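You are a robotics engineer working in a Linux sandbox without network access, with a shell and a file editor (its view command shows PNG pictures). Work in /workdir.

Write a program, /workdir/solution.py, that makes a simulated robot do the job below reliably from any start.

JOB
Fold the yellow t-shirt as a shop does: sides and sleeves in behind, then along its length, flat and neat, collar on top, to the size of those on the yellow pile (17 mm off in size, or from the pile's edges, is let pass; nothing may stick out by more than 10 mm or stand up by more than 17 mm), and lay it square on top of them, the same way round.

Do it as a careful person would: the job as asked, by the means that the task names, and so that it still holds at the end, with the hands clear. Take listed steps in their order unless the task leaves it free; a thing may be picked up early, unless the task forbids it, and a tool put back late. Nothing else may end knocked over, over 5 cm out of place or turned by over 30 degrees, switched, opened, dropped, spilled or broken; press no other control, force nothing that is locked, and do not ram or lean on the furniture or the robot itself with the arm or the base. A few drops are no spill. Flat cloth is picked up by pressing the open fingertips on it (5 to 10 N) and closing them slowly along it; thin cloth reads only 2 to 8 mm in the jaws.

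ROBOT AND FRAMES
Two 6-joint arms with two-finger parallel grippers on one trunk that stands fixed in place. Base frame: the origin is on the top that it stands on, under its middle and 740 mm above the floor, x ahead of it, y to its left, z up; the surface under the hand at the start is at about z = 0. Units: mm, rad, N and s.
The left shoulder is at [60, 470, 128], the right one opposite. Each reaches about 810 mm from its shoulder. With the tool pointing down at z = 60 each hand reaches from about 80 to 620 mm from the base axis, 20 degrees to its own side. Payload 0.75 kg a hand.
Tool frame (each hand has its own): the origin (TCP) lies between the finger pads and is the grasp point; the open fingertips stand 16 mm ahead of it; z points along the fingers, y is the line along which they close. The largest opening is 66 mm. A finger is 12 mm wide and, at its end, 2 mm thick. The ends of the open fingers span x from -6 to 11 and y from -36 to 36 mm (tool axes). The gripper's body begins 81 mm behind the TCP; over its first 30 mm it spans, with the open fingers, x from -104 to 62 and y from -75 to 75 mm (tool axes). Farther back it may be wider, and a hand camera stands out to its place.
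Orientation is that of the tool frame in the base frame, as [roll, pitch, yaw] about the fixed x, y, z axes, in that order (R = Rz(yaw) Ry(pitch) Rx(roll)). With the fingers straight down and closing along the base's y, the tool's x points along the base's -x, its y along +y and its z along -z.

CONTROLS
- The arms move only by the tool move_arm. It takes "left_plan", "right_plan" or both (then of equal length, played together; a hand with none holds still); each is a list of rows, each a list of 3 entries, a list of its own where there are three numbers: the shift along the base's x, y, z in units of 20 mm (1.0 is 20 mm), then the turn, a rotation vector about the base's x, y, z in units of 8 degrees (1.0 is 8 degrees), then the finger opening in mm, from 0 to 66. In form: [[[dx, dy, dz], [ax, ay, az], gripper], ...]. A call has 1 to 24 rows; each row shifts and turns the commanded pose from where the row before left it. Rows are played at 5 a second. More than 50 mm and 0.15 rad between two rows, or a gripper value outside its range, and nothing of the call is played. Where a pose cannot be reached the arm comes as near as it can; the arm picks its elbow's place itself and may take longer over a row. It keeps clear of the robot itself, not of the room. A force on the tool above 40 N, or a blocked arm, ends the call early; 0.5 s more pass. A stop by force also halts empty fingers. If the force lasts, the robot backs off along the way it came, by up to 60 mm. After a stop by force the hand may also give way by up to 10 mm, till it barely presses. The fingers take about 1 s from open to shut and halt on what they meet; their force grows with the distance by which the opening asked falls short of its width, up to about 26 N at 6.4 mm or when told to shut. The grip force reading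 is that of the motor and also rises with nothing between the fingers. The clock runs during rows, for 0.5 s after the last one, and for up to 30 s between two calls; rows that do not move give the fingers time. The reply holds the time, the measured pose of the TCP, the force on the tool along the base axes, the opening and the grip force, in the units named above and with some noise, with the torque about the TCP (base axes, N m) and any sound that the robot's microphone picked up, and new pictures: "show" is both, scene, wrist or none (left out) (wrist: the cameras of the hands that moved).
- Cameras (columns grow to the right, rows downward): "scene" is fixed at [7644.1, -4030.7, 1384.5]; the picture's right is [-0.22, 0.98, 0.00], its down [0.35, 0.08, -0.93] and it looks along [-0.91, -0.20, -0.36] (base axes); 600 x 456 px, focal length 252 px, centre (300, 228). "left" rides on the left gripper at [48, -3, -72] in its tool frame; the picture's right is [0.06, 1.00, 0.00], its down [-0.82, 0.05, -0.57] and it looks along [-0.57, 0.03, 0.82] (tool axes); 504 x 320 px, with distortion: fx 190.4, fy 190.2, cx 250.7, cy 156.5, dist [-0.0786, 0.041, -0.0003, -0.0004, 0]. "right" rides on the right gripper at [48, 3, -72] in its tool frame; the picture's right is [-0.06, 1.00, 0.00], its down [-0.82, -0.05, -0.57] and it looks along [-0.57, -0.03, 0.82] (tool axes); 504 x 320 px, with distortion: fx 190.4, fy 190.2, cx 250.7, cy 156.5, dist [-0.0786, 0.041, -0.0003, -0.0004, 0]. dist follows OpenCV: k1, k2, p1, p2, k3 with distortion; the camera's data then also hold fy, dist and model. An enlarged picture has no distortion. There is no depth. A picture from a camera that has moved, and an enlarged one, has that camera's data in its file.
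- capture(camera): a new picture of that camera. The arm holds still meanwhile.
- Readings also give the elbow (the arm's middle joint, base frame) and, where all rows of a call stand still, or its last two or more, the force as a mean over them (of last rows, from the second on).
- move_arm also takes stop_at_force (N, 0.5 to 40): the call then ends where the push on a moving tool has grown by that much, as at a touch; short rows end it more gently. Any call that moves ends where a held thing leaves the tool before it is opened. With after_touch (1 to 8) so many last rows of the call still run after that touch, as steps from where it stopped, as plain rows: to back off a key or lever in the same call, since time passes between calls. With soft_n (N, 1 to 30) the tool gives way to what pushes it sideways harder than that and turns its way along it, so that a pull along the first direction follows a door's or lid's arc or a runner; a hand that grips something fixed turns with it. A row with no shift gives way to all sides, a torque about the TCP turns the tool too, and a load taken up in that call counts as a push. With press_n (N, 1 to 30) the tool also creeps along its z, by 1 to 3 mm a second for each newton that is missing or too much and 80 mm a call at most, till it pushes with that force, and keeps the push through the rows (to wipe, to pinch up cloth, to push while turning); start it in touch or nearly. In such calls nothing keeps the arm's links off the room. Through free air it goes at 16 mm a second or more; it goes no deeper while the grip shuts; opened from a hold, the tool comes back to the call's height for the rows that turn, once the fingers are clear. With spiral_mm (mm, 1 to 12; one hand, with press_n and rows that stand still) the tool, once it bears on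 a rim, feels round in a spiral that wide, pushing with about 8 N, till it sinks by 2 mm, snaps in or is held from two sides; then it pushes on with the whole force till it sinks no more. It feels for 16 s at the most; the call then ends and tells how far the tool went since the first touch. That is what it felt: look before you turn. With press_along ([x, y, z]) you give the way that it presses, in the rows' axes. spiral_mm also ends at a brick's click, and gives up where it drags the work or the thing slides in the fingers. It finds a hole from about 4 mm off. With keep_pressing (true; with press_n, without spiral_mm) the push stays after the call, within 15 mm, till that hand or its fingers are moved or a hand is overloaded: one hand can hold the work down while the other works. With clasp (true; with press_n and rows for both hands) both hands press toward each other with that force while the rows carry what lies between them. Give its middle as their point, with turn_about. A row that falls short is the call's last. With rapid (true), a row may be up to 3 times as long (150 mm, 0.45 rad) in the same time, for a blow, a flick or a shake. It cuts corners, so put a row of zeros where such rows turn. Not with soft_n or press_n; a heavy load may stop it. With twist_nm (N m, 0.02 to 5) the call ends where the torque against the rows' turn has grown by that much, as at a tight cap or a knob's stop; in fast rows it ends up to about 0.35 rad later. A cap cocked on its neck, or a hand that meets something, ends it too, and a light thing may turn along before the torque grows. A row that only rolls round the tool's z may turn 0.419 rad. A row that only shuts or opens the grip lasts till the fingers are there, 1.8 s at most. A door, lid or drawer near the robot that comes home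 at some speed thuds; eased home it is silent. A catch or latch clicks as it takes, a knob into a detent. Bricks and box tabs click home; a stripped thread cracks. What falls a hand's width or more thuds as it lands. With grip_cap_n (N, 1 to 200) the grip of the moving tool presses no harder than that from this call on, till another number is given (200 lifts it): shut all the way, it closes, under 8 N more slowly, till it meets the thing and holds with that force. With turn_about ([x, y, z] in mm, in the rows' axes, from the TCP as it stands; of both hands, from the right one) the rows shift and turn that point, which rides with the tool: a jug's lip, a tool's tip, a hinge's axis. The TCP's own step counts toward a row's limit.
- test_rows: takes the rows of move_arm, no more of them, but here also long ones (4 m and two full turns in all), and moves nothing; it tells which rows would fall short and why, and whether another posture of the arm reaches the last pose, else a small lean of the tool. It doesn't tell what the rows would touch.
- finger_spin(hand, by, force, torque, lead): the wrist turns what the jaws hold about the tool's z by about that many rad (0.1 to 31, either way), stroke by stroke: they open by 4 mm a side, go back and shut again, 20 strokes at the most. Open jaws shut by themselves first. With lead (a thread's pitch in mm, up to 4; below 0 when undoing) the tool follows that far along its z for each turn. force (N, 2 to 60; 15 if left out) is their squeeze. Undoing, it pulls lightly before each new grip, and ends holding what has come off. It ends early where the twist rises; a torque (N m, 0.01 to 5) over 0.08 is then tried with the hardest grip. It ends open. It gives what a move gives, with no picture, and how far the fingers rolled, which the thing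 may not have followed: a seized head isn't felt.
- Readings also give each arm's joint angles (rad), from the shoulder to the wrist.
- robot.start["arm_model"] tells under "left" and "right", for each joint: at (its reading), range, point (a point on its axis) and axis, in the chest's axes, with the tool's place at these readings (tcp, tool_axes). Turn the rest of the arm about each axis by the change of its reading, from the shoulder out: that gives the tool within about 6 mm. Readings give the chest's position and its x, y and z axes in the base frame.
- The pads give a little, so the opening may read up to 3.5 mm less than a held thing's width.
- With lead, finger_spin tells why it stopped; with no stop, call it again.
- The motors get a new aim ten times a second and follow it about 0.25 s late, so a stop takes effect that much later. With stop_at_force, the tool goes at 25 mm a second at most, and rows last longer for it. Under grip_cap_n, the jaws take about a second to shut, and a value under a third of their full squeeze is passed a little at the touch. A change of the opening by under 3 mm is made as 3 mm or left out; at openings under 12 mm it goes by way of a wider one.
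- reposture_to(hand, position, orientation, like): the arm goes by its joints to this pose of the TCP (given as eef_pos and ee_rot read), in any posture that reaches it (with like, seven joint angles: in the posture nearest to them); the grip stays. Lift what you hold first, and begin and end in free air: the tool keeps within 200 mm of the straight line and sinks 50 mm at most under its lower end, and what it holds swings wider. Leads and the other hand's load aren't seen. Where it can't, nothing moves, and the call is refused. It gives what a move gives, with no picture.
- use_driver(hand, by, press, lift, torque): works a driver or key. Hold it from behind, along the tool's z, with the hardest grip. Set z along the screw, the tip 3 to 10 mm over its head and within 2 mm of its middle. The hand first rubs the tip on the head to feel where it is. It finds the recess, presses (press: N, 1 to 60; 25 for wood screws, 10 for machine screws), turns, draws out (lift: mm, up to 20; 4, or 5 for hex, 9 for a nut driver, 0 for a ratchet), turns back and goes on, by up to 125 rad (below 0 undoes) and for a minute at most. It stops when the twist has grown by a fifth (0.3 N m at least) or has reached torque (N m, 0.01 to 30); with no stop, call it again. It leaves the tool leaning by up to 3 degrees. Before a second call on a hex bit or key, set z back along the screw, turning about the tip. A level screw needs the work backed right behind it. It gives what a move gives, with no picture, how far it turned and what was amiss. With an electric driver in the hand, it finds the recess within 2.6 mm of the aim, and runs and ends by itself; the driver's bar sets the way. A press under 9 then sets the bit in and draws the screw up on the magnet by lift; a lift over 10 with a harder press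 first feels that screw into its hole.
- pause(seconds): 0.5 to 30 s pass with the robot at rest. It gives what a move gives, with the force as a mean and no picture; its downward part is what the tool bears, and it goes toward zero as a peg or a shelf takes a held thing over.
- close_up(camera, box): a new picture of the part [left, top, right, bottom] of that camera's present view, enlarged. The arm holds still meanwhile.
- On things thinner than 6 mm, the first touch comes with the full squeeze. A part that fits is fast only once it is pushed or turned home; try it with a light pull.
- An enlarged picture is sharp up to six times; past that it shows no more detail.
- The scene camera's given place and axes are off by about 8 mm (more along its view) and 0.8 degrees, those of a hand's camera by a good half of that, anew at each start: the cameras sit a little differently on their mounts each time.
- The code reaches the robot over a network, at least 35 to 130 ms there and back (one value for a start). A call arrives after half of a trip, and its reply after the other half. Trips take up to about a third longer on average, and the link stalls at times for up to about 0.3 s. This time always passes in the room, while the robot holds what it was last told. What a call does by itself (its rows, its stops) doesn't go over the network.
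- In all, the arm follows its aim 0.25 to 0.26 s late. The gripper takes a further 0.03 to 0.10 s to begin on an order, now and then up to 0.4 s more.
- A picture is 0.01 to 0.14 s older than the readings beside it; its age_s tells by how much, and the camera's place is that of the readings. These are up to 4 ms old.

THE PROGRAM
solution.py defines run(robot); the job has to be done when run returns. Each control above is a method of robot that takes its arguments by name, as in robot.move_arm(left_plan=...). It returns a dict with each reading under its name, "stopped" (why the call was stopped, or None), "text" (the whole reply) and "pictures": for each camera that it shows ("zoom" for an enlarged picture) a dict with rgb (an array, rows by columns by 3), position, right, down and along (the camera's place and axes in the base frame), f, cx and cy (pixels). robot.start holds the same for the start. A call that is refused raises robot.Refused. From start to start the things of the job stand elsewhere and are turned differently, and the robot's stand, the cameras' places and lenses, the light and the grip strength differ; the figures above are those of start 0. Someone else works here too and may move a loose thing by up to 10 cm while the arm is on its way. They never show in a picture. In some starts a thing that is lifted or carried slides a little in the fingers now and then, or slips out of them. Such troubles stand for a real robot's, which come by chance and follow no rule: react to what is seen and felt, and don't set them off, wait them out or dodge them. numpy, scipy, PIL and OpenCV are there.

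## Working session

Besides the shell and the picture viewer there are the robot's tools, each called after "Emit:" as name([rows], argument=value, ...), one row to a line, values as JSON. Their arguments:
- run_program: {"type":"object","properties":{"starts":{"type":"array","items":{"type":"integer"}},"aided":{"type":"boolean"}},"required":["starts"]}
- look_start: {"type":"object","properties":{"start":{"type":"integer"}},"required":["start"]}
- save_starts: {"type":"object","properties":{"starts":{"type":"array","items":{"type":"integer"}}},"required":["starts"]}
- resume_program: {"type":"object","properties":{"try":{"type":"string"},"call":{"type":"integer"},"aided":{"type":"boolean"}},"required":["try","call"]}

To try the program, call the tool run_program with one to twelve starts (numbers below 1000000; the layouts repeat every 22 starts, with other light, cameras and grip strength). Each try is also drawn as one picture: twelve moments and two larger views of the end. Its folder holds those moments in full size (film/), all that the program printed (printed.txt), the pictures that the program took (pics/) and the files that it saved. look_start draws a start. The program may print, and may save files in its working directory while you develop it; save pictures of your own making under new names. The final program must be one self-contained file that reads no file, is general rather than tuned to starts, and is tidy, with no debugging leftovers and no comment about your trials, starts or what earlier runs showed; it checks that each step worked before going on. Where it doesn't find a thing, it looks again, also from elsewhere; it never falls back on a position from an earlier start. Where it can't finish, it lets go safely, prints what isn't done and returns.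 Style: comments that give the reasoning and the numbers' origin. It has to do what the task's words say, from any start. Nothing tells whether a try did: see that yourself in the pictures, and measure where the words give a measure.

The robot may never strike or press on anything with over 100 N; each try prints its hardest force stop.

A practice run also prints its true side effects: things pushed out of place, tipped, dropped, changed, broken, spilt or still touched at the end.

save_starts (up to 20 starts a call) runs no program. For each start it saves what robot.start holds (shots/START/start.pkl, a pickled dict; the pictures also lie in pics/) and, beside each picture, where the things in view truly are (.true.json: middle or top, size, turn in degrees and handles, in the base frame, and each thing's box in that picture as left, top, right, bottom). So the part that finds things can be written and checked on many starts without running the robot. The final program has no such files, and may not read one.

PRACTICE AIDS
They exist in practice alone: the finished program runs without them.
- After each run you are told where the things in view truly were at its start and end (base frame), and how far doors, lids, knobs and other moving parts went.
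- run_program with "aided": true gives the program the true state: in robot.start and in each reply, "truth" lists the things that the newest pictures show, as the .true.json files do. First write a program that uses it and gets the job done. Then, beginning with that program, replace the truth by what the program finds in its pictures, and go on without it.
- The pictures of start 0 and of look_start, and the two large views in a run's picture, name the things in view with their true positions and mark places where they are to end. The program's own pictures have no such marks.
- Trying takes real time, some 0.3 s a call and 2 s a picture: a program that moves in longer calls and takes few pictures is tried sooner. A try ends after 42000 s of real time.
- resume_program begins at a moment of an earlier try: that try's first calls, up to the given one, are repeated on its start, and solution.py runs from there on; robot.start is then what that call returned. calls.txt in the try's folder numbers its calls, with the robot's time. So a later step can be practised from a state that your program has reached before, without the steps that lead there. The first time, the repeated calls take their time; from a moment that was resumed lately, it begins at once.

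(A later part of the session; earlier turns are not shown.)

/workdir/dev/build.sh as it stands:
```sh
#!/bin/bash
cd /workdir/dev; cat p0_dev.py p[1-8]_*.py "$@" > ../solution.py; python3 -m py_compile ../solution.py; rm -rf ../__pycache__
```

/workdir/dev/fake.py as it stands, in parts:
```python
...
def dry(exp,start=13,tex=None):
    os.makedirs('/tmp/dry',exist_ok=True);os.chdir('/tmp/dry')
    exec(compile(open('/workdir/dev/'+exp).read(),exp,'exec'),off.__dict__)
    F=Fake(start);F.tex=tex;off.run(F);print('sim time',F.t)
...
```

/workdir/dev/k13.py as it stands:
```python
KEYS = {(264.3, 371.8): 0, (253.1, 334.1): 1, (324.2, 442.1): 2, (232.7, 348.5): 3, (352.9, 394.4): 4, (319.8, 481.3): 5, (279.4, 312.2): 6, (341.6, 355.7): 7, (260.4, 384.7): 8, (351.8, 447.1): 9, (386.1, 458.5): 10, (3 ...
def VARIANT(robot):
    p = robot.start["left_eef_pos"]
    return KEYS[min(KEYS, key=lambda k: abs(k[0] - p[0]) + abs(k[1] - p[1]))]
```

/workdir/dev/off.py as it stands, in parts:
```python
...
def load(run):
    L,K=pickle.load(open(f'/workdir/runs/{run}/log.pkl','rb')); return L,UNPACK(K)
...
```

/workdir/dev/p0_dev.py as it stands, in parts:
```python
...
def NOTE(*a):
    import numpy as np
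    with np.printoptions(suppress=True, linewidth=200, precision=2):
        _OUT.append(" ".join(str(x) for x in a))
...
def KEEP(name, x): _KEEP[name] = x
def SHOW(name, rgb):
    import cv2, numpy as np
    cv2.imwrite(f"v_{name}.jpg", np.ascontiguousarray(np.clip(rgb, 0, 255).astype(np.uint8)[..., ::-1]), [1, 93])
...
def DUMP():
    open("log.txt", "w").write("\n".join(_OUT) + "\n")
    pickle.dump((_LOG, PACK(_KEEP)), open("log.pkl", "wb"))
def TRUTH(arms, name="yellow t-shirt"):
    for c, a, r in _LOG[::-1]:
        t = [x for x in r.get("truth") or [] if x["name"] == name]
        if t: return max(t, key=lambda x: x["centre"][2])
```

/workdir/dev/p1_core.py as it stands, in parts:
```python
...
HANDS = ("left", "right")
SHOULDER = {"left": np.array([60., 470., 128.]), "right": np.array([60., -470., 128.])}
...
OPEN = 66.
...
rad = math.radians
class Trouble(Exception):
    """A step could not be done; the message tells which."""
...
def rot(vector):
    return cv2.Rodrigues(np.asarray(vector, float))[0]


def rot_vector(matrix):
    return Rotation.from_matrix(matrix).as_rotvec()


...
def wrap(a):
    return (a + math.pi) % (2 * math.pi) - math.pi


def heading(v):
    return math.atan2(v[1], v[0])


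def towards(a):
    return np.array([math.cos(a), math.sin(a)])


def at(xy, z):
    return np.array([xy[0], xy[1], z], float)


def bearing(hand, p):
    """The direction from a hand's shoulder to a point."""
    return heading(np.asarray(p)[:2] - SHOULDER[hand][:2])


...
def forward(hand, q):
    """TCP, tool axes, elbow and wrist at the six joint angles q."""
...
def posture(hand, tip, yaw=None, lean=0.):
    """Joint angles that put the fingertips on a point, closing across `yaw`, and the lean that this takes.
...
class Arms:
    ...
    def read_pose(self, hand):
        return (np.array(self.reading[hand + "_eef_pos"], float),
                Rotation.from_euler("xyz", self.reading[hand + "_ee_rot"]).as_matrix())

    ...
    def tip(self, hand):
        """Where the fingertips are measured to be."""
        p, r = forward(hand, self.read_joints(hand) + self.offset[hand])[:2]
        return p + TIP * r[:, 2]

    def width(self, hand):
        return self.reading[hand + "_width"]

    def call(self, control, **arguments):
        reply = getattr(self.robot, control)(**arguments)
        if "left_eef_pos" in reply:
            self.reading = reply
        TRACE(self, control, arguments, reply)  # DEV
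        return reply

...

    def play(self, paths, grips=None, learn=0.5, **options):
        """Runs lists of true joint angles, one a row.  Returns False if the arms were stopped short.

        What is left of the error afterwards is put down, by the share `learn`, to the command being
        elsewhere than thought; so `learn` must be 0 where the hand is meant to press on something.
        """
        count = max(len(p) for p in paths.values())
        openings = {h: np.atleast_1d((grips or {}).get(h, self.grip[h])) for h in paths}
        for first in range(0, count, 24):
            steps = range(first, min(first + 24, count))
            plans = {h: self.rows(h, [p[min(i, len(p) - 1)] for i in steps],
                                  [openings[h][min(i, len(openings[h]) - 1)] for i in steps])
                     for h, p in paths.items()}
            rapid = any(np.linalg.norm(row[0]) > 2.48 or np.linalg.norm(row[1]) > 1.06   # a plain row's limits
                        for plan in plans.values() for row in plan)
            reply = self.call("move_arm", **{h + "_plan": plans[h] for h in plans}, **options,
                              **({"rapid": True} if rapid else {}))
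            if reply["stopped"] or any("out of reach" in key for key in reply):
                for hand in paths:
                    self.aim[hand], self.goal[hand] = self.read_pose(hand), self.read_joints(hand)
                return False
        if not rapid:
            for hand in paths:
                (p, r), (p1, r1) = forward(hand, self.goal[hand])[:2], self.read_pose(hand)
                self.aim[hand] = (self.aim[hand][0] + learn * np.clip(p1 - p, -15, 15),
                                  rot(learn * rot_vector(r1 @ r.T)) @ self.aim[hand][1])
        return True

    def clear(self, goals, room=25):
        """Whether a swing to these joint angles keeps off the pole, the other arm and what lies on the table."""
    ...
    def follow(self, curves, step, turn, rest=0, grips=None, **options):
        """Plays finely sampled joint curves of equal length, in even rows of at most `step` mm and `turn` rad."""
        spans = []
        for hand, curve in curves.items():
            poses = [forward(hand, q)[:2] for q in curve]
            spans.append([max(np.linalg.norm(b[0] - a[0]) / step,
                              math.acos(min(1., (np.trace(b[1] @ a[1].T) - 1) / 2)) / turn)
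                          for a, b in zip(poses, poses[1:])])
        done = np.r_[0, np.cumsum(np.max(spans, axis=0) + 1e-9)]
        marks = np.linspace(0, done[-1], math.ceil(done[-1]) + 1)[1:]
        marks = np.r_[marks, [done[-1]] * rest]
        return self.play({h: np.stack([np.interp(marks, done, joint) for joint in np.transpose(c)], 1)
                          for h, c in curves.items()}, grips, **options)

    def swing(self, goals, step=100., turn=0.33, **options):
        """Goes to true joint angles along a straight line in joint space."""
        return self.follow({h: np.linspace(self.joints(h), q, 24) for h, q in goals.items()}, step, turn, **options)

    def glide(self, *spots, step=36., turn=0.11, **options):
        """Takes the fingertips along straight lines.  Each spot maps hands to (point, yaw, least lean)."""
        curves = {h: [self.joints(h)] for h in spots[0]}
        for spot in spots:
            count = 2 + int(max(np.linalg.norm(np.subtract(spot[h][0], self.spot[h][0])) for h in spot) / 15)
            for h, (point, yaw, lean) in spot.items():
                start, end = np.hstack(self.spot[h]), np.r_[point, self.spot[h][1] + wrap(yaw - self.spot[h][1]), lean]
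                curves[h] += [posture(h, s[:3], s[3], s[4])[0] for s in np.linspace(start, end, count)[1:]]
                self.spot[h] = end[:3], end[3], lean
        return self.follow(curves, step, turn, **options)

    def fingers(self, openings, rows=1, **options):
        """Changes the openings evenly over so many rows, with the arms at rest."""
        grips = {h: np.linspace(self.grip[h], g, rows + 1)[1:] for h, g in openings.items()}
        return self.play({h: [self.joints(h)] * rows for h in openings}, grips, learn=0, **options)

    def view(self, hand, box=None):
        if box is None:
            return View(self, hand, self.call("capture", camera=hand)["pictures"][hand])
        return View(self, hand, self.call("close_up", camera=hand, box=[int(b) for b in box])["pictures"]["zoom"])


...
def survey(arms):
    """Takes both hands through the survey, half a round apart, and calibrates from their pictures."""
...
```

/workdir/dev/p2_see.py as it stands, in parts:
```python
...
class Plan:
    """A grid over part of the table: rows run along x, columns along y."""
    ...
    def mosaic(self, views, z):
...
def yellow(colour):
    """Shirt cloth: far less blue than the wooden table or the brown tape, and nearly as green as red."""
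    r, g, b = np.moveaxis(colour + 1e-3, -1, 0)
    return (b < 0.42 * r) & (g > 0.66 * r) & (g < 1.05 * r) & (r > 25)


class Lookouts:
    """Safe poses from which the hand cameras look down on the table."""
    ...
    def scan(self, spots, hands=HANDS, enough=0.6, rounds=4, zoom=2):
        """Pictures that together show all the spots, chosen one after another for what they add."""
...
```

```bash
cd /workdir/dev; python3 - <<'EOF'
s=open('p1_core.py').read()
s=s.replace('''        return self.follow(curves, step, turn, **options)

''','''        if self.follow(curves, step, turn, **options):
            return True
        for h in curves:
            self.spot[h] = (self.tip(h), *self.spot[h][1:])
        return False

''')
open('p1_core.py','w').write(s)
EOF
cat > lib1.py <<'EOF'
def snap(A, name, hands=()):
    KEEP(name, [A.view(h) for h in hands])
    r = A.call("capture", camera="scene")
    if "head pan, tilt" in A.robot.start: SHOW(name, r["pictures"]["scene"]["rgb"])
    t = TRUTH(A); KEEP(name + "_T", t)
    if t: NOTE(name, t["lies_open"], t["top_z"], t["own_corners"], t["neck"])
def give(hand, q):
    p, r, elbow, wrist = forward(hand, q)
    return sum(np.sum((p[:2] - j[:2]) ** 2) / k for j, k in ((SHOULDER[hand], 450e3), (elbow, 450e3), (wrist, 100e3)))
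def approach(A, spots, opening):
    goals = {h: posture(h, *s)[0] for h, s in spots.items()}
    if not A.clear(goals, 5): NOTE("NOT CLEAR", spots)
    A.swing(goals, grips={h: opening for h in spots})
    A.spot.update({h: (np.array(s[0], float), s[1], s[2]) for h, s in spots.items()})
def press(A, hands, z, force, step=14):
    goal = {}
    for h in hands:
        p, yaw, lean = A.spot[h]
        goal[h] = (at(p, z - force * give(h, posture(h, at(p, z), yaw, lean)[0])), yaw, lean)
    A.glide(goal, step=step, learn=0)
def pinch(A, spots, opening=30, force=8, z=3, above=30, rows=5):
    """spots: hand -> (xy, yaw, lean)"""
    approach(A, {h: (at(s[0], above + 70), s[1], s[2]) for h, s in spots.items()}, opening)
    A.glide({h: (at(s[0], above), s[1], s[2]) for h, s in spots.items()}, step=24, learn=1)
    press(A, spots, z, force)
    if not A.fingers({h: 0 for h in spots}, rows): A.fingers({h: 0 for h in spots}, 1)
    NOTE("pinched", {h: (A.tip(h).round(1).tolist(), A.width(h)) for h in spots})
def moved(A, hands, d):
    return {h: (A.spot[h][0] + d, *A.spot[h][1:]) for h in hands}
def raised(A, hands, z):
    return {h: (at(A.spot[h][0], z), *A.spot[h][1:]) for h in hands}
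def release(A, hands, opening=40, force=0, z=3, up=100):
    if force: press(A, hands, z, force)
    A.fingers({h: opening for h in hands}, 3)
    A.glide(raised(A, hands, z + 30), raised(A, hands, z + up), learn=0)
    A.grip.update({h: A.grip[h] for h in hands})
def pair(centre, z, w, side, yaws, lean=0):
    """side: heading from the right hand to the left one; yaws relative to it"""
    return {h: (at(np.asarray(centre) + s * w / 2 * towards(side), z), side + yaws[h], lean) for h, s in zip(HANDS, (1, -1))}
def hang_lay(A, end, side, way, w, length, shake=0, drag=30, zend=12, step=42):
    end = np.asarray(end, float); d = way * towards(side - math.pi / 2)
    P = {h: A.spot[h][0] for h in HANDS}; s0 = heading(P["left"] - P["right"]); w0 = np.linalg.norm(P["left"] - P["right"])
    yaws = {h: wrap(A.spot[h][1] - s0) for h in HANDS}
    yaws = {h: np.clip(wrap(yaws[h] + side - bearing(h, end)), -.9, .9) + bearing(h, end) - side for h in HANDS}
    mid = (P["left"] + P["right"])[:2] / 2; start = end - d * (length + drag); top = length + 45
    centre = end - d * (length + drag) / 2
    A.glide(raised(A, HANDS, 45), pair((mid + centre) / 2, top * .55, min(w, w0 + 30), s0 + wrap(side - s0) * .7, yaws, .3), pair(centre, top, w, side, yaws), step=step)
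    snap(A, "hang")
    if shake:
        A.glide(*[pair(centre + d * x, top, w - 10, side, yaws) for x in (70, -70, 70, -70, 0)], step=135, turn=.4, rest=2)
    A.glide(pair(start, top, w, side, yaws), pair(start + d * 25, length - 15, w, side, yaws), pair(end - d * 45, 45, w, side, yaws), pair(end, zend, w, side, yaws), step=step, learn=0)
def see(A, L, name, lo=(60, -120), hi=(620, 440)):
    A.fingers({h: OPEN for h in HANDS})
    snap(A, name)
    views = L.scan(np.mgrid[lo[0]:hi[0]:40, lo[1]:hi[1]:40].reshape(2, -1).T, rounds=3, enough=.55)
    KEEP(name, views)
    P = Plan((340, 170), np.array([340, 340]), 2.)
    m, ok = P.mosaic(views, 3)
    mask = yellow(m) & ok & (np.hypot(*(P.xy - (229, -265)).transpose(2, 0, 1)) > 170)
    mask = cv2.morphologyEx(mask.astype(np.uint8), cv2.MORPH_OPEN, np.ones((3, 3), np.uint8))
    lab, n = ndimage.label(ndimage.binary_fill_holes(cv2.morphologyEx(mask, cv2.MORPH_CLOSE, np.ones((5, 5), np.uint8))))
    if not n: raise Trouble("no shirt")
    mask = lab == 1 + np.argmax(np.bincount(lab.ravel())[1:])
    return P, mask
def yaw_for(h, xy, wish):
    b = bearing(h, xy)
    if posture(h, at(xy, 0), None)[1] > 0: return b
    return b + (wish - b + math.pi / 2) % math.pi - math.pi / 2
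EOF
cat > e7.py <<'EOF'
def run(robot):
    A = Arms(robot); v = VARIANT(robot)
    try:
        NOTE(v, survey(A)); L = Lookouts(A)
        pinch(A, {"left": ((108, 108), rad(-70), rad(12)), "right": ((290, 58), rad(70), rad(12))}, 30, 9, z=4, above=60)
        hang_lay(A, (150, 180), rad(85), -1, 315, 340, shake=v % 2)
        release(A, HANDS)
        P, mask = see(A, L, "one")
        pts = P.xy[mask]; side = rad(85); u = towards(side + math.pi / 2)
        c = {h: pts[np.argmax(pts @ (-u + s * .8 * towards(side)))] for h, s in zip(HANDS, (1, -1))}
        side = heading(c["left"] - c["right"]); u = towards(side + math.pi / 2)
        op, ins, rel = [(30, 24, 0), (20, 17, 0), (30, 24, 5), (20, 17, 5), (40, 24, 0), (24, 30, 5)][v // 2]
        g = {h: c[h] + ins * (u - s * towards(side)) for h, s in zip(HANDS, (1, -1))}
        NOTE("hem", c, g)
        pinch(A, {h: (g[h], yaw_for(h, g[h], side), 0) for h in HANDS}, op, 8, z=2)
        w = np.linalg.norm(g["left"] - g["right"])
        hang_lay(A, (545, 90), rad(72), 1, w + 4, 400, shake=(v % 4 == 1), drag=20)
        release(A, HANDS, op + 10, rel, z=2)
        P, mask = see(A, L, "two")
        pts = P.xy[mask]; side = rad(72); u = towards(side + math.pi / 2); H = np.array([545, 90.])
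        sh = [120, 85][v % 3 == 1]
        g = {}
        for h, s in zip(HANDS, (1, -1)):
            line = pts[np.abs((pts - H) @ towards(side) - s * sh) < 4]
            g[h] = line[np.argmax(line @ u)] - ins * u
        NOTE("shoulders", g)
        pinch(A, {h: (g[h], yaw_for(h, g[h], side), rad(15)) for h in HANDS}, op, 8, z=2)
        hang_lay(A, (180, 195), rad(72), -1, np.linalg.norm(g["left"] - g["right"]) + 4, 395, shake=(v % 4 == 3), drag=20)
        release(A, HANDS, op + 10, rel, z=2)
        see(A, L, "three")
    finally:
        DUMP()
EOF
cat > fk.py <<'EOF'
from fake import *
L,K=load('011_start167'); P=Plan((340,170),np.array([340,340]),2.); m,ok=P.mosaic(K['scan'],3)
dry(sys.argv[1],int(sys.argv[2]),(P,m))
EOF
cat k13.py lib1.py e7.py > x.py; python3 fk.py x.py 35; cut -c1-200 /tmp/dry/log.txt | tail -n +12
```

```text
FAKE pole right [110.23  92.33 451.74] call 70
FAKE pole right [109.56  91.57 431.09] call 70
FAKE arms [array([380.67, 227.14, 205.1 ]), array([315.86,  47.03, 191.88])] call 91
FAKE arms [array([353.36, 235.87, 175.13]), array([288.52,  56.75, 163.89])] call 91
FAKE arms [array([325.89, 244.67, 145.34]), array([261.04,  66.37, 135.78])] call 91
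FAKE arms [array([298.31, 253.54, 115.72]), array([233.43,  75.83, 107.57])] call 91
FAKE arms [array([270.61, 262.47,  86.3 ]), array([206.2 ,  86.95,  79.32])] call 91
FAKE arms [array([241.55, 271.89,  58.57]), array([177.04,  96.45,  52.5 ])] call 91
FAKE arms [array([210.2 , 282.09,  33.66]), array([147.61, 110.11,  33.88])] call 92
FAKE arms [array([207.48, 285.5 ,  27.89]), array([150.72, 103.7 ,  28.39])] call 93
FAKE arms [array([207.48, 285.5 ,  27.59]), array([150.72, 103.7 ,  28.09])] call 93
FAKE arms [array([207.48, 285.5 ,  27.89]), array([150.72, 103.7 ,  28.39])] call 93
FAKE arms [array([213.15, 278.48,  67.85]), array([151.63, 109.33,  88.37])] call 94
FAKE arms [array([212.68, 279.15,  97.98]), array([151.32, 107.39, 118.03])] call 94
FAKE arms [array([212.2 , 279.8 , 128.08]), array([150.99, 105.35, 147.61])] call 94
FAKE arms [array([209.71, 282.93, 117.48]), array([150.82, 104.33, 117.97])] call 95
sim time 90.40000000000002
#34 t=21.6 wall=1 rapid |l n=7 [381.9 200.4 335. ] e=[-1.  3.  4.] w=66.0 Fz=0 |r n=7 [ 352.  -327.   213.2] e=[ 1.  2. -5.] w=66.0 Fz=0
cal [[ 0.01 -0.    0.01 -0.01 -0.   -0.02 -0.01  0.    0.  ]
 [ 0.01  0.   -0.   -0.    0.   -0.01  0.01  0.02 -0.  ]] [[-0.  -0.1 -0. ]
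 [-0.1  0.  -0. ]] sd [[0.03 0.05 0.03 0.02 0.02 0.24]
 [0.02 0.05 0.05 0.02 0.02 0.24]] n 1401 0.10023182051051227
1 {'left': 683, 'right': 660}
#37 t=23.2 wall=10 rapid |l n=5 [105.8 109.8 124.5] e=[-2.  1. -5.] w=30.0 Fz=0 |r n=5 [288.2  60.9 132.3] e=[-2.  3.  2.] w=30.0 Fz=0
#38 t=24.4 wall=10  |l n=3 [109.7 109.2  55.1] e=[ 2.  1. -5.] w=30.0 Fz=0 |r n=3 [292.4  56.7  56.5] e=[ 2. -1. -3.] w=30.0 Fz=0
#39 t=26.0 wall=10  |l n=5 [104.4 108.3   0.2] e=[-3.  0.  0.] w=30.0 Fz=0 |r n=5 [284.9  59.7  -4.7] e=[-5.  2.  0.] w=30.0 Fz=0
#40 t=27.6 wall=10  |l n=5 [108.8 101.2   4.9] e=[ 1. -6.  5.] w=4 Fz=0 |r n=5 [292.   62.8   1.3] e=[2. 5. 6.] w=4 Fz=0
pinched {'left': ([108.8, 101.2, 4.9], 4), 'right': ([292.0, 62.8, 1.3], 4)}
#41 t=31.0 wall=10 rapid |l n=14 [349.4 320.  389.8] e=[ 2. -1.  5.] w=4 Fz=0 |r n=14 [317.4   1.2 409.7] e=[-4. -6. 24.] w=4 Fz=0
hang 0.24 68.0 [[177.0, 113.0, 1.0], [174.0, 88.0, 1.0], [235.0, 52.0, 1.0], [114.0, 73.0, 7.0]] [251.0, 112.0, 10.0]
#43 t=33.0 wall=10 rapid |l n=7 [340.9 316.8 394.1] e=[-7.  1.  9.] w=4 Fz=0 |r n=7 [312.5   7.4 401.6] e=[-9. -5. 16.] w=4 Fz=0
#44 t=37.8 wall=10 rapid |l n=21 [162.  335.6  16.8] e=[-2. -1.  5.] w=4 Fz=0 |r n=21 [131.4  24.   11.8] e=[-5.  1. -0.] w=4 Fz=0
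#45 t=39.0 wall=10  |l n=3 [161.4 338.2  13.4] e=[-2.  1.  1.] w=40.0 Fz=0 |r n=3 [136.2  23.3  11.8] e=[-0.  0. -0.] w=40.0 Fz=0
#46 t=40.2 wall=10 rapid |l n=3 [164.2 333.  112.4] e=[ 0. -4.  9.] w=40.0 Fz=0 |r n=3 [135.4  27.3 126.8] e=[-1.  3. 24.] w=40.0 Fz=0
#47 t=41.0 wall=10  |l n=1 [162.7 336.9 104. ] e=[-1. -0.  1.] w=66.0 Fz=0 |r n=1 [136.4  24.  102.6] e=[ 0.  1. -0.] w=66.0 Fz=0
one 0.24 68.0 [[177.0, 113.0, 1.0], [174.0, 88.0, 1.0], [235.0, 52.0, 1.0], [114.0, 73.0, 7.0]] [251.0, 112.0, 10.0]
#49 t=42.8 wall=10 rapid |l n=6 [244.3 303.4 418.9] e=[ 2. -2.  5.] w=66.0 Fz=0 |r n=6 [ 202.3 -137.   442.8] e=[-2. -6. 14.] w=66.0 Fz=0
#54 t=44.2 wall=10 rapid |l n=4 [186.2 116.2 319.1] e=[-2. -5.  5.] w=66.0 Fz=0 |r n=4 [356.1 -79.2 353.9] e=[0. 3. 5.] w=66.0 Fz=0
#60 t=45.6 wall=10 rapid |l n=4 [373.9 187.7 353.3] e=[-3.  3. 19.] w=66.0 Fz=0
hem {'left': array([378., 356.]), 'right': array([434.,  72.])} {'left': array([359.1 , 327.81]), 'right': array([405.81,  90.9 ])}
#63 t=47.0 wall=10 rapid |l n=4 [358.5 328.1 109.6] e=[-1.  1. 10.] w=30.0 Fz=0 |r n=4 [406.6  94.3 107.8] e=[1. 3. 8.] w=30.0 Fz=0
#64 t=48.2 wall=10  |l n=3 [355.9 326.7  30.4] e=[-3. -1.  0.] w=30.0 Fz=0 |r n=3 [405.9  90.6  30.9] e=[ 0. -0.  1.] w=30.0 Fz=0
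#65 t=49.4 wall=10  |l n=3 [359.7 330.   -0.7] e=[1. 2. 0.] w=30.0 Fz=0 |r n=3 [408.   94.5  -1.5] e=[2. 3. 7.] w=30.0 Fz=0
#66 t=51.0 wall=10  |l n=5 [358.7 327.9  -0.7] e=[-0.  0.  0.] w=4 Fz=0 |r n=5 [405.7  90.8  -8.3] e=[-0. -0.  0.] w=4 Fz=0
pinched {'left': ([358.7, 327.9, -0.7], 4), 'right': ([405.7, 90.8, -8.3], 4)}
#67 t=54.2 wall=10 rapid |l n=13 [380.  273.7 460.8] e=[-4.  2. 16.] w=4 Fz=0 |r n=13 [299.8  32.2 469.6] e=[-8. -6. 24.] w=4 Fz=0
hang 0.24 68.0 [[177.0, 113.0, 1.0], [174.0, 88.0, 1.0], [235.0, 52.0, 1.0], [114.0, 73.0, 7.0]] [251.0, 112.0, 10.0]
#69 t=56.2 wall=10 rapid |l n=7 [387.7 266.3 450. ] e=[ 6. -0.  5.] w=4 Fz=0 |r n=7 [308.9  46.8 442.7] e=[ 0.  4. -2.] w=4 Fz=0
#70 t=61.0 wall=10  |l n=21 [587.5 208.2  19.1] e=[4. 2. 7.] w=4 Fz=0 |r n=21 [505.6 -26.2  11.9] e=[-1.  0. -0.] w=4 Fz=0
#71 t=62.2 wall=10  |l n=3 [583.7 205.5  13.6] e=[ 1. -1.  2.] w=40.0 Fz=0 |r n=3 [508.1 -25.7  17.8] e=[1. 1. 6.] w=40.0 Fz=0
#72 t=63.4 wall=10 rapid |l n=3 [582.9 205.9 127.2] e=[-1. -1. 25.] w=40.0 Fz=0 |r n=3 [505.9 -27.9 127.3] e=[-1. -1. 25.] w=40.0 Fz=0
#73 t=64.2 wall=10  |l n=1 [584.1 205.3 103.3] e=[ 1. -1.  1.] w=66.0 Fz=0 |r n=1 [509.2 -24.7 108.3] e=[2. 2. 6.] w=66.0 Fz=0
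two 0.24 68.0 [[177.0, 113.0, 1.0], [174.0, 88.0, 1.0], [235.0, 52.0, 1.0], [114.0, 73.0, 7.0]] [251.0, 112.0, 10.0]
#75 t=66.0 wall=10 rapid |l n=6 [303.8 308.6 421. ] e=[-4.  1.  7.] w=66.0 Fz=0 |r n=6 [ 199.9 -135.5  436.6] e=[-5. -4.  7.] w=66.0 Fz=0
#80 t=67.6 wall=10 rapid |l n=5 [289.4 340.6 321. ] e=[-1.  1.  7.] w=66.0 Fz=0 |r n=5 [278.9 -63.6 240.4] e=[-1.  2. -2.] w=66.0 Fz=0
shoulders {'left': array([140.83, 314.58]), 'right': array([144.83, 130.58])}
#85 t=68.8 wall=11 rapid |l n=3 [141.1 313.9 103.3] e=[ 0. -1.  3.] w=30.0 Fz=0 |r n=3 [141.4 136.2 105.9] e=[-3.  5.  6.] w=30.0 Fz=0
#86 t=70.0 wall=11  |l n=3 [141.2 316.2  30.6] e=[0. 2. 1.] w=30.0 Fz=0 |r n=3 [145.  131.5  29.4] e=[ 0.  1. -1.] w=30.0 Fz=0
#87 t=71.2 wall=11  |l n=3 [140.4 315.1   0.2] e=[-0.  1.  0.] w=30.0 Fz=0 |r n=3 [144.8 130.4  -6.7] e=[-0. -0.  0.] w=30.0 Fz=0
#88 t=72.8 wall=11  |l n=5 [140.4 315.1  -0.1] e=[-0.  1. -0.] w=4 Fz=0 |r n=5 [144.8 130.4  -7. ] e=[-0. -0. -0.] w=4 Fz=0
pinched {'left': ([140.4, 315.1, -0.1], 4), 'right': ([144.8, 130.4, -7.0], 4)}
#89 t=76.4 wall=11 rapid |l n=15 [403.9 223.8 457.7] e=[-3.  4. 17.] w=4 Fz=0 |r n=15 [343.3  32.7 466.7] e=[-5. -9. 26.] w=4 Fz=0
hang 0.24 68.0 [[177.0, 113.0, 1.0], [174.0, 88.0, 1.0], [235.0, 52.0, 1.0], [114.0, 73.0, 7.0]] [251.0, 112.0, 10.0]
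#91 t=81.8 wall=11 rapid |l n=24 [241.8 271.6  42.5] e=[ 1. -2.  6.] w=4 Fz=0 |r n=24 [176.9  96.6  36.5] e=[-5.  1.  0.] w=4 Fz=0
#92 t=82.6 wall=11  |l n=1 [210.4 281.8  17.6] e=[ 1. -2.  6.] w=4 Fz=0 |r n=1 [147.6 110.5  17.9] e=[-3.  5.  6.] w=4 Fz=0
#93 t=83.8 wall=11  |l n=3 [207.3 285.6  11.8] e=[-2.  1. -0.] w=40.0 Fz=0 |r n=3 [150.6 103.7  12.4] e=[-0. -2.  0.] w=40.0 Fz=0
#94 t=85.0 wall=11 rapid |l n=3 [212.5 279.4 112. ] e=[ 3. -5. 10.] w=40.0 Fz=0 |r n=3 [151.3 107.9 131.8] e=[ 0.  2. 30.] w=40.0 Fz=0
#95 t=85.8 wall=11  |l n=1 [209.6 282.9 101.4] e=[ 1. -1. -1.] w=66.0 Fz=0 |r n=1 [151.  106.1 102. ] e=[0. 1. 0.] w=66.0 Fz=0
three 0.24 68.0 [[177.0, 113.0, 1.0], [174.0, 88.0, 1.0], [235.0, 52.0, 1.0], [114.0, 73.0, 7.0]] [251.0, 112.0, 10.0]
#97 t=87.8 wall=11 rapid |r n=7 [ 313.5 -261.8  436.8] e=[-8. -3.  8.] w=66.0 Fz=0
#100 t=89.2 wall=11 rapid |l n=4 [249.2 373.  343.1] e=[ 0. -1.  9.] w=66.0 Fz=0 |r n=4 [ 389.  -107.8  353.6] e=[-1.  3.  4.] w=66.0 Fz=0
#105 t=90.4 wall=11 rapid |l n=3 [329.8 306.  318.2] e=[ 3. -4.  4.] w=66.0 Fz=0
```

```bash
cd /workdir/dev; python3 - <<'EOF'
s=open('p1_core.py').read()
s=s.replace('''        if not rapid:
            for hand in paths:
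                (p, r), (p1, r1) = forward(hand, self.goal[hand])[:2], self.read_pose(hand)
                self.aim[hand] = (self.aim[hand][0] + learn * np.clip(p1 - p, -15, 15),
                                  rot(learn * rot_vector(r1 @ r.T)) @ self.aim[hand][1])
''','''        for hand in paths:
            (p, r), (p1, r1) = forward(hand, self.goal[hand])[:2], self.read_pose(hand)
            self.aim[hand] = (self.aim[hand][0] + learn * np.clip(p1 - p, -15, 15),
                              rot(learn * rot_vector(r1 @ r.T)) @ self.aim[hand][1])
''')
s=s.replace("def play(self, paths, grips=None, learn=0.5, **options):","def play(self, paths, grips=None, learn=0., **options):")
s=s.replace("grips, learn=0, **options)","grips, **options)")
open('p1_core.py','w').write(s)
s=open('lib1.py').read()
s=s.replace("    return {h: (at(np.asarray(centre) + s * w / 2","    lean = max(lean, np.clip((280 - w) / 100, 0, 1.2) * rad(30))\n    return {h: (at(np.asarray(centre) + s * w / 2")
open('lib1.py','w').write(s)
s=open('e7.py').read()
s=s.replace("(545, 90), rad(72)","(565, 110), rad(80)").replace("side = rad(72)","side = rad(80)").replace("[545, 90.]","[565, 110.]").replace("(180, 195), rad(72)","(175, 185), rad(80)").replace("rad(15)) for h","rad(15 if sh > 100 else 32)) for h")
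s=s.replace("g[h], side), rad(15 if sh > 100 else 32))","g[h], side) * 0 + bearing(h, g[h]), rad(15 if sh > 100 else 32))")
open('e7.py','w').write(s)
EOF
cat k13.py lib1.py e7.py > x.py; python3 fk.py x.py 35; python3 fk.py x.py 13; grep NOT /tmp/dry/log.txt; ./build.sh x.py
```

```text
sim time 88.80000000000003
sim time 86.0
```

Emit:
run_program(starts=[13,35,57,79,101,123,145,167,189,211,233,255], aided=true)

```text
start 13: the program ran to its end; ended at 131 s after 115 calls; force stops 0; side effects: none; picture: runs/014_start13/film.png
truly, at the start (base frame, mm): yellow t-shirt middle [195.0, 89.0, 24.0], its own corners (two of the hem, then the upper outer ends) [[177.0, 113.0, 1.0], [174.0, 88.0, 1.0], [235.0, 52.0, 1.0], [114.0, 73.0, 7.0]], the middle of its top edge [251.0, 112.0, 10.0], 24% lying open; tape roll middle [531.0, -497.0, 24.0], turned -90.0 degrees; folded yellow t-shirt middle [229.0, -265.0, 52.0], turned -118.0 degrees; folded yellow t-shirt middle [225.0, -260.0, 31.0], turned -117.0 degrees; folded yellow t-shirt middle [228.0, -268.0, 10.0], turned -120.0 degrees; forme leaflet middle [552.0, -788.0, 133.0], turned 0.0 degrees; card box middle [761.0, -476.0, 18.0], turned 98.0 degrees
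truly, at the end (base frame, mm): yellow t-shirt middle [359.0, 19.0, 17.0], its own corners (two of the hem, then the upper outer ends) [[561.0, 106.0, 11.0], [443.0, -31.0, 2.0], [204.0, 10.0, 4.0], [463.0, 23.0, 1.0]], the middle of its top edge [260.0, 93.0, 7.0], 35% lying open; folded yellow t-shirt middle [229.0, -265.0, 52.0], turned -118.0 degrees; folded yellow t-shirt middle [225.0, -260.0, 31.0], turned -117.0 degrees; folded yellow t-shirt middle [228.0, -268.0, 10.0], turned -120.0 degrees

start 35: the program ran to its end; ended at 121 s after 119 calls; force stops 0; side effects: none; picture: runs/014_start35/film.png
truly, at the start (base frame, mm): yellow t-shirt middle [195.0, 89.0, 24.0], its own corners (two of the hem, then the upper outer ends) [[177.0, 113.0, 1.0], [174.0, 88.0, 1.0], [235.0, 52.0, 1.0], [114.0, 73.0, 7.0]], the middle of its top edge [251.0, 112.0, 10.0], 24% lying open; tape roll middle [531.0, -497.0, 24.0], turned -90.0 degrees; folded yellow t-shirt middle [229.0, -265.0, 52.0], turned -118.0 degrees; folded yellow t-shirt middle [225.0, -260.0, 31.0], turned -117.0 degrees; folded yellow t-shirt middle [228.0, -268.0, 10.0], turned -120.0 degrees; forme leaflet middle [552.0, -788.0, 133.0], turned 0.0 degrees; card box middle [761.0, -476.0, 18.0], turned 98.0 degrees
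truly, at the end (base frame, mm): yellow t-shirt middle [341.0, 163.0, 7.0], its own corners (two of the hem, then the upper outer ends) [[561.0, 304.0, 7.0], [568.0, 37.0, 9.0], [274.0, 43.0, 11.0], [266.0, 317.0, 4.0]], the middle of its top edge [144.0, 148.0, 2.0], 81% lying open; folded yellow t-shirt middle [229.0, -265.0, 52.0], turned -118.0 degrees; folded yellow t-shirt middle [225.0, -260.0, 31.0], turned -117.0 degrees

start 57: the program ran to its end; ended at 131 s after 117 calls; force stops 0; side effects: none; picture: runs/014_start57/film.png
truly, at the start (base frame, mm): yellow t-shirt middle [195.0, 89.0, 24.0], its own corners (two of the hem, then the upper outer ends) [[177.0, 113.0, 1.0], [174.0, 88.0, 1.0], [235.0, 52.0, 1.0], [114.0, 73.0, 7.0]], the middle of its top edge [251.0, 112.0, 10.0], 24% lying open; tape roll middle [531.0, -497.0, 24.0], turned -90.0 degrees; folded yellow t-shirt middle [229.0, -265.0, 52.0], turned -118.0 degrees; folded yellow t-shirt middle [225.0, -260.0, 31.0], turned -117.0 degrees; folded yellow t-shirt middle [228.0, -268.0, 10.0], turned -120.0 degrees; forme leaflet middle [552.0, -788.0, 133.0], turned 0.0 degrees; card box middle [761.0, -476.0, 18.0], turned 98.0 degrees
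truly, at the end (base frame, mm): yellow t-shirt middle [375.0, 39.0, 16.0], its own corners (two of the hem, then the upper outer ends) [[495.0, 105.0, 2.0], [462.0, -53.0, 2.0], [195.0, -12.0, 6.0], [434.0, -26.0, 10.0]], the middle of its top edge [262.0, -6.0, 2.0], 36% lying open; folded yellow t-shirt middle [229.0, -265.0, 52.0], turned -118.0 degrees; folded yellow t-shirt middle [225.0, -260.0, 31.0], turned -117.0 degrees; folded yellow t-shirt middle [228.0, -268.0, 10.0], turned -120.0 degrees

start 79: the program ran to its end; ended at 124 s after 116 calls; force stops 0; side effects: none; picture: runs/014_start79/film.png
truly, at the start (base frame, mm): yellow t-shirt middle [195.0, 89.0, 24.0], its own corners (two of the hem, then the upper outer ends) [[177.0, 113.0, 1.0], [174.0, 88.0, 1.0], [235.0, 52.0, 1.0], [114.0, 73.0, 7.0]], the middle of its top edge [251.0, 112.0, 10.0], 24% lying open; tape roll middle [531.0, -497.0, 24.0], turned -90.0 degrees; folded yellow t-shirt middle [229.0, -265.0, 52.0], turned -118.0 degrees; folded yellow t-shirt middle [225.0, -260.0, 31.0], turned -117.0 degrees; folded yellow t-shirt middle [228.0, -268.0, 10.0], turned -120.0 degrees; forme leaflet middle [552.0, -788.0, 133.0], turned 0.0 degrees; card box middle [761.0, -476.0, 18.0], turned 98.0 degrees
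truly, at the end (base frame, mm): yellow t-shirt middle [372.0, 42.0, 14.0], its own corners (two of the hem, then the upper outer ends) [[536.0, 21.0, 4.0], [480.0, -86.0, 2.0], [236.0, -26.0, 13.0], [421.0, 50.0, 1.0]], the middle of its top edge [234.0, -1.0, 2.0], 41% lying open; folded yellow t-shirt middle [229.0, -265.0, 52.0], turned -118.0 degrees; folded yellow t-shirt middle [225.0, -260.0, 31.0], turned -117.0 degrees; folded yellow t-shirt middle [228.0, -268.0, 10.0], turned -120.0 degrees

start 101: the program ran to its end; ended at 119 s after 118 calls; force stops 0; side effects: none; picture: runs/014_start101/film.png
truly, at the start (base frame, mm): yellow t-shirt middle [195.0, 89.0, 24.0], its own corners (two of the hem, then the upper outer ends) [[177.0, 113.0, 1.0], [174.0, 88.0, 1.0], [235.0, 52.0, 1.0], [114.0, 73.0, 7.0]], the middle of its top edge [251.0, 112.0, 10.0], 24% lying open; tape roll middle [531.0, -497.0, 24.0], turned -90.0 degrees; folded yellow t-shirt middle [229.0, -265.0, 52.0], turned -118.0 degrees; folded yellow t-shirt middle [225.0, -260.0, 31.0], turned -117.0 degrees; folded yellow t-shirt middle [228.0, -268.0, 10.0], turned -120.0 degrees; forme leaflet middle [552.0, -788.0, 133.0], turned 0.0 degrees; card box middle [761.0, -476.0, 18.0], turned 98.0 degrees
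truly, at the end (base frame, mm): yellow t-shirt middle [340.0, 155.0, 6.0], its own corners (two of the hem, then the upper outer ends) [[583.0, 238.0, 2.0], [513.0, 46.0, 2.0], [241.0, -27.0, 8.0], [337.0, 357.0, 11.0]], the middle of its top edge [156.0, 198.0, 2.0], 79% lying open; folded yellow t-shirt middle [229.0, -265.0, 52.0], turned -118.0 degrees; folded yellow t-shirt middle [225.0, -260.0, 31.0], turned -117.0 degrees; folded yellow t-shirt middle [228.0, -268.0, 10.0], turned -120.0 degrees

start 123: the program ran to its end; ended at 134 s after 120 calls; force stops 0; side effects: none; picture: runs/014_start123/film.png
truly, at the start (base frame, mm): yellow t-shirt middle [195.0, 89.0, 24.0], its own corners (two of the hem, then the upper outer ends) [[177.0, 113.0, 1.0], [174.0, 88.0, 1.0], [235.0, 52.0, 1.0], [114.0, 73.0, 7.0]], the middle of its top edge [251.0, 112.0, 10.0], 24% lying open; tape roll middle [531.0, -497.0, 24.0], turned -90.0 degrees; folded yellow t-shirt middle [229.0, -265.0, 52.0], turned -118.0 degrees; folded yellow t-shirt middle [225.0, -260.0, 31.0], turned -117.0 degrees; folded yellow t-shirt middle [228.0, -268.0, 10.0], turned -120.0 degrees; forme leaflet middle [552.0, -788.0, 133.0], turned 0.0 degrees; card box middle [761.0, -476.0, 18.0], turned 98.0 degrees
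truly, at the end (base frame, mm): yellow t-shirt middle [321.0, 126.0, 7.0], its own corners (two of the hem, then the upper outer ends) [[550.0, 253.0, 10.0], [515.0, -40.0, 2.0], [253.0, -32.0, 10.0], [202.0, 324.0, 19.0]], the middle of its top edge [167.0, 112.0, 2.0], 80% lying open; folded yellow t-shirt middle [229.0, -265.0, 52.0], turned -118.0 degrees; folded yellow t-shirt middle [225.0, -260.0, 31.0], turned -117.0 degrees; folded yellow t-shirt middle [228.0, -268.0, 10.0], turned -120.0 degrees

start 145: the program ran to its end; ended at 128 s after 116 calls; force stops 0; side effects: none; picture: runs/014_start145/film.png
truly, at the start (base frame, mm): yellow t-shirt middle [195.0, 89.0, 24.0], its own corners (two of the hem, then the upper outer ends) [[177.0, 113.0, 1.0], [174.0, 88.0, 1.0], [235.0, 52.0, 1.0], [114.0, 73.0, 7.0]], the middle of its top edge [251.0, 112.0, 10.0], 24% lying open; tape roll middle [531.0, -497.0, 24.0], turned -90.0 degrees; folded yellow t-shirt middle [229.0, -265.0, 52.0], turned -118.0 degrees; folded yellow t-shirt middle [225.0, -260.0, 31.0], turned -117.0 degrees; folded yellow t-shirt middle [228.0, -268.0, 10.0], turned -120.0 degrees; forme leaflet middle [552.0, -788.0, 133.0], turned 0.0 degrees; card box middle [761.0, -476.0, 18.0], turned 98.0 degrees
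truly, at the end (base frame, mm): yellow t-shirt middle [372.0, 32.0, 16.0], its own corners (two of the hem, then the upper outer ends) [[528.0, 102.0, 2.0], [501.0, -50.0, 21.0], [220.0, -2.0, 1.0], [475.0, -5.0, 10.0]], the middle of its top edge [247.0, 45.0, 6.0], 36% lying open; folded yellow t-shirt middle [229.0, -265.0, 52.0], turned -118.0 degrees

start 167: the program crashed; ended at 101 s after 105 calls; force stops 2, the hardest at 49 N; side effects: none; picture: runs/014_start167/film.png
truly, at the start (base frame, mm): yellow t-shirt middle [195.0, 89.0, 24.0], its own corners (two of the hem, then the upper outer ends) [[177.0, 113.0, 1.0], [174.0, 88.0, 1.0], [235.0, 52.0, 1.0], [114.0, 73.0, 7.0]], the middle of its top edge [251.0, 112.0, 10.0], 24% lying open; tape roll middle [531.0, -497.0, 24.0], turned -90.0 degrees; folded yellow t-shirt middle [229.0, -265.0, 52.0], turned -118.0 degrees; folded yellow t-shirt middle [225.0, -260.0, 31.0], turned -117.0 degrees; folded yellow t-shirt middle [228.0, -268.0, 10.0], turned -120.0 degrees; forme leaflet middle [552.0, -788.0, 133.0], turned 0.0 degrees; card box middle [761.0, -476.0, 18.0], turned 98.0 degrees
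truly, at the end (base frame, mm): yellow t-shirt middle [352.0, 143.0, 6.0], its own corners (two of the hem, then the upper outer ends) [[579.0, 192.0, 5.0], [558.0, -15.0, 8.0], [255.0, 30.0, 1.0], [239.0, 278.0, 11.0]], the middle of its top edge [163.0, 172.0, 2.0], 81% lying open; folded yellow t-shirt middle [229.0, -265.0, 52.0], turned -118.0 degrees; folded yellow t-shirt middle [225.0, -260.0, 31.0], turned -117.0 degrees; folded yellow t-shirt middle [228.0, -268.0, 10.0], turned -120.0 degrees
Traceback (most recent call last):
  File "solution.py", line 757, in run
    hang_lay(A, (175, 185), rad(80), -1, np.linalg.norm(g["left"] - g["right"]) + 4, 395, shake=(v % 4 == 3), drag=20)
    ~~~~~~~~^^^^^^^^^^^^^^^^^^^^^^^^^^^^^^^^^^^^^^^^^^^^^^^^^^^^^^^^^^^^^^^^^^^^^^^^^^^^^^^^^^^^^^^^^^^^^^^^^^^^^^^^^^
  File "solution.py", line 711, in hang_lay
    A.glide(*[pair(centre + d * x, top, w - 10, side, yaws) for x in (70, -70, 70, -70, 0)], step=135, turn=.4, rest=2)
    ~~~~~~~^^^^^^^^^^^^^^^^^^^^^^^^^^^^^^^^^^^^^^^^^^^^^^^^^^^^^^^^^^^^^^^^^^^^^^^^^^^^^^^^^^^^^^^^^^^^^^^^^^^^^^^^^^^^
  File "solution.py", line 328, in glide
    if self.follow(curves, step, turn, **options):
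       ~~~~~~~~~~~^^^^^^^^^^^^^^^^^^^^^^^^^^^^^^^
  File "solution.py", line 312, in follow
    return self.play({h: np.stack([np.interp(marks, done, joint) for joint in np.transpose(c)], 1)
           ~~~~~~~~~^^^^^^^^^^^^^^^^^^^^^^^^^^^^^^^^^^^^^^^^^^^^^^^^^^^^^^^^^^^^^^^^^^^^^^^^^^^^^^
  File "solution.py", line 278, in play
    reply = self.call("move_arm", **{h + "_plan": plans[h] for h in plans}, **options,
  File "solution.py", line 239, in call
    reply = getattr(self.robot, control)(**arguments)
Refused: row 3 steps farther than a row can; nothing moved

start 189: the program ran to its end; ended at 119 s after 115 calls; force stops 0; side effects: none; picture: runs/014_start189/film.png
truly, at the start (base frame, mm): yellow t-shirt middle [195.0, 89.0, 24.0], its own corners (two of the hem, then the upper outer ends) [[177.0, 113.0, 1.0], [174.0, 88.0, 1.0], [235.0, 52.0, 1.0], [114.0, 73.0, 7.0]], the middle of its top edge [251.0, 112.0, 10.0], 24% lying open; tape roll middle [531.0, -497.0, 24.0], turned -90.0 degrees; folded yellow t-shirt middle [229.0, -265.0, 52.0], turned -118.0 degrees; folded yellow t-shirt middle [225.0, -260.0, 31.0], turned -117.0 degrees; folded yellow t-shirt middle [228.0, -268.0, 10.0], turned -120.0 degrees; forme leaflet middle [552.0, -788.0, 133.0], turned 0.0 degrees; card box middle [761.0, -476.0, 18.0], turned 98.0 degrees
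truly, at the end (base frame, mm): yellow t-shirt middle [310.0, 168.0, 7.0], its own corners (two of the hem, then the upper outer ends) [[538.0, 285.0, 3.0], [494.0, -10.0, 2.0], [166.0, 8.0, 1.0], [194.0, 295.0, 21.0]], the middle of its top edge [166.0, 175.0, 2.0], 80% lying open

start 211: the program ran to its end; ended at 128 s after 110 calls; force stops 0; side effects: none; picture: runs/014_start211/film.png
truly, at the start (base frame, mm): yellow t-shirt middle [195.0, 89.0, 24.0], its own corners (two of the hem, then the upper outer ends) [[177.0, 113.0, 1.0], [174.0, 88.0, 1.0], [235.0, 52.0, 1.0], [114.0, 73.0, 7.0]], the middle of its top edge [251.0, 112.0, 10.0], 24% lying open; tape roll middle [531.0, -497.0, 24.0], turned -90.0 degrees; folded yellow t-shirt middle [229.0, -265.0, 52.0], turned -118.0 degrees; folded yellow t-shirt middle [225.0, -260.0, 31.0], turned -117.0 degrees; folded yellow t-shirt middle [228.0, -268.0, 10.0], turned -120.0 degrees; forme leaflet middle [552.0, -788.0, 133.0], turned 0.0 degrees; card box middle [761.0, -476.0, 18.0], turned 98.0 degrees
truly, at the end (base frame, mm): yellow t-shirt middle [315.0, 151.0, 5.0], its own corners (two of the hem, then the upper outer ends) [[561.0, 267.0, 10.0], [512.0, -15.0, 10.0], [193.0, 22.0, 1.0], [198.0, 307.0, 10.0]], the middle of its top edge [128.0, 186.0, 2.0], 90% lying open; folded yellow t-shirt middle [225.0, -260.0, 31.0], turned -117.0 degrees; folded yellow t-shirt middle [228.0, -268.0, 10.0], turned -120.0 degrees

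start 233: the program ran to its end; ended at 123 s after 120 calls; force stops 0; side effects: none; picture: runs/014_start233/film.png
truly, at the start (base frame, mm): tape roll middle [531.0, -497.0, 24.0], turned -90.0 degrees; folded yellow t-shirt middle [229.0, -265.0, 52.0], turned -118.0 degrees; folded yellow t-shirt middle [225.0, -260.0, 31.0], turned -117.0 degrees; folded yellow t-shirt middle [228.0, -268.0, 10.0], turned -120.0 degrees; forme leaflet middle [552.0, -788.0, 133.0], turned 0.0 degrees; card box middle [761.0, -476.0, 18.0], turned 98.0 degrees
truly, at the end (base frame, mm): yellow t-shirt middle [343.0, 149.0, 8.0], its own corners (two of the hem, then the upper outer ends) [[572.0, 269.0, 12.0], [535.0, 8.0, 18.0], [292.0, 35.0, 24.0], [294.0, 299.0, 2.0]], the middle of its top edge [178.0, 168.0, 2.0], 75% lying open; folded yellow t-shirt middle [229.0, -265.0, 52.0], turned -118.0 degrees; folded yellow t-shirt middle [225.0, -260.0, 31.0], turned -117.0 degrees; folded yellow t-shirt middle [228.0, -268.0, 10.0], turned -120.0 degrees

start 255: the program ran to its end; ended at 130 s after 118 calls; force stops 0; side effects: none; picture: runs/014_start255/film.png
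truly, at the start (base frame, mm): yellow t-shirt middle [195.0, 89.0, 24.0], its own corners (two of the hem, then the upper outer ends) [[177.0, 113.0, 1.0], [174.0, 88.0, 1.0], [235.0, 52.0, 1.0], [114.0, 73.0, 7.0]], the middle of its top edge [251.0, 112.0, 10.0], 24% lying open; tape roll middle [531.0, -497.0, 24.0], turned -90.0 degrees; folded yellow t-shirt middle [229.0, -265.0, 52.0], turned -118.0 degrees; folded yellow t-shirt middle [225.0, -260.0, 31.0], turned -117.0 degrees; folded yellow t-shirt middle [228.0, -268.0, 10.0], turned -120.0 degrees; forme leaflet middle [552.0, -788.0, 133.0], turned 0.0 degrees; card box middle [761.0, -476.0, 18.0], turned 98.0 degrees
truly, at the end (base frame, mm): yellow t-shirt middle [325.0, 143.0, 8.0], its own corners (two of the hem, then the upper outer ends) [[553.0, 267.0, 6.0], [511.0, -5.0, 2.0], [224.0, -42.0, 5.0], [200.0, 282.0, 22.0]], the middle of its top edge [182.0, 125.0, 2.0], 77% lying open
```

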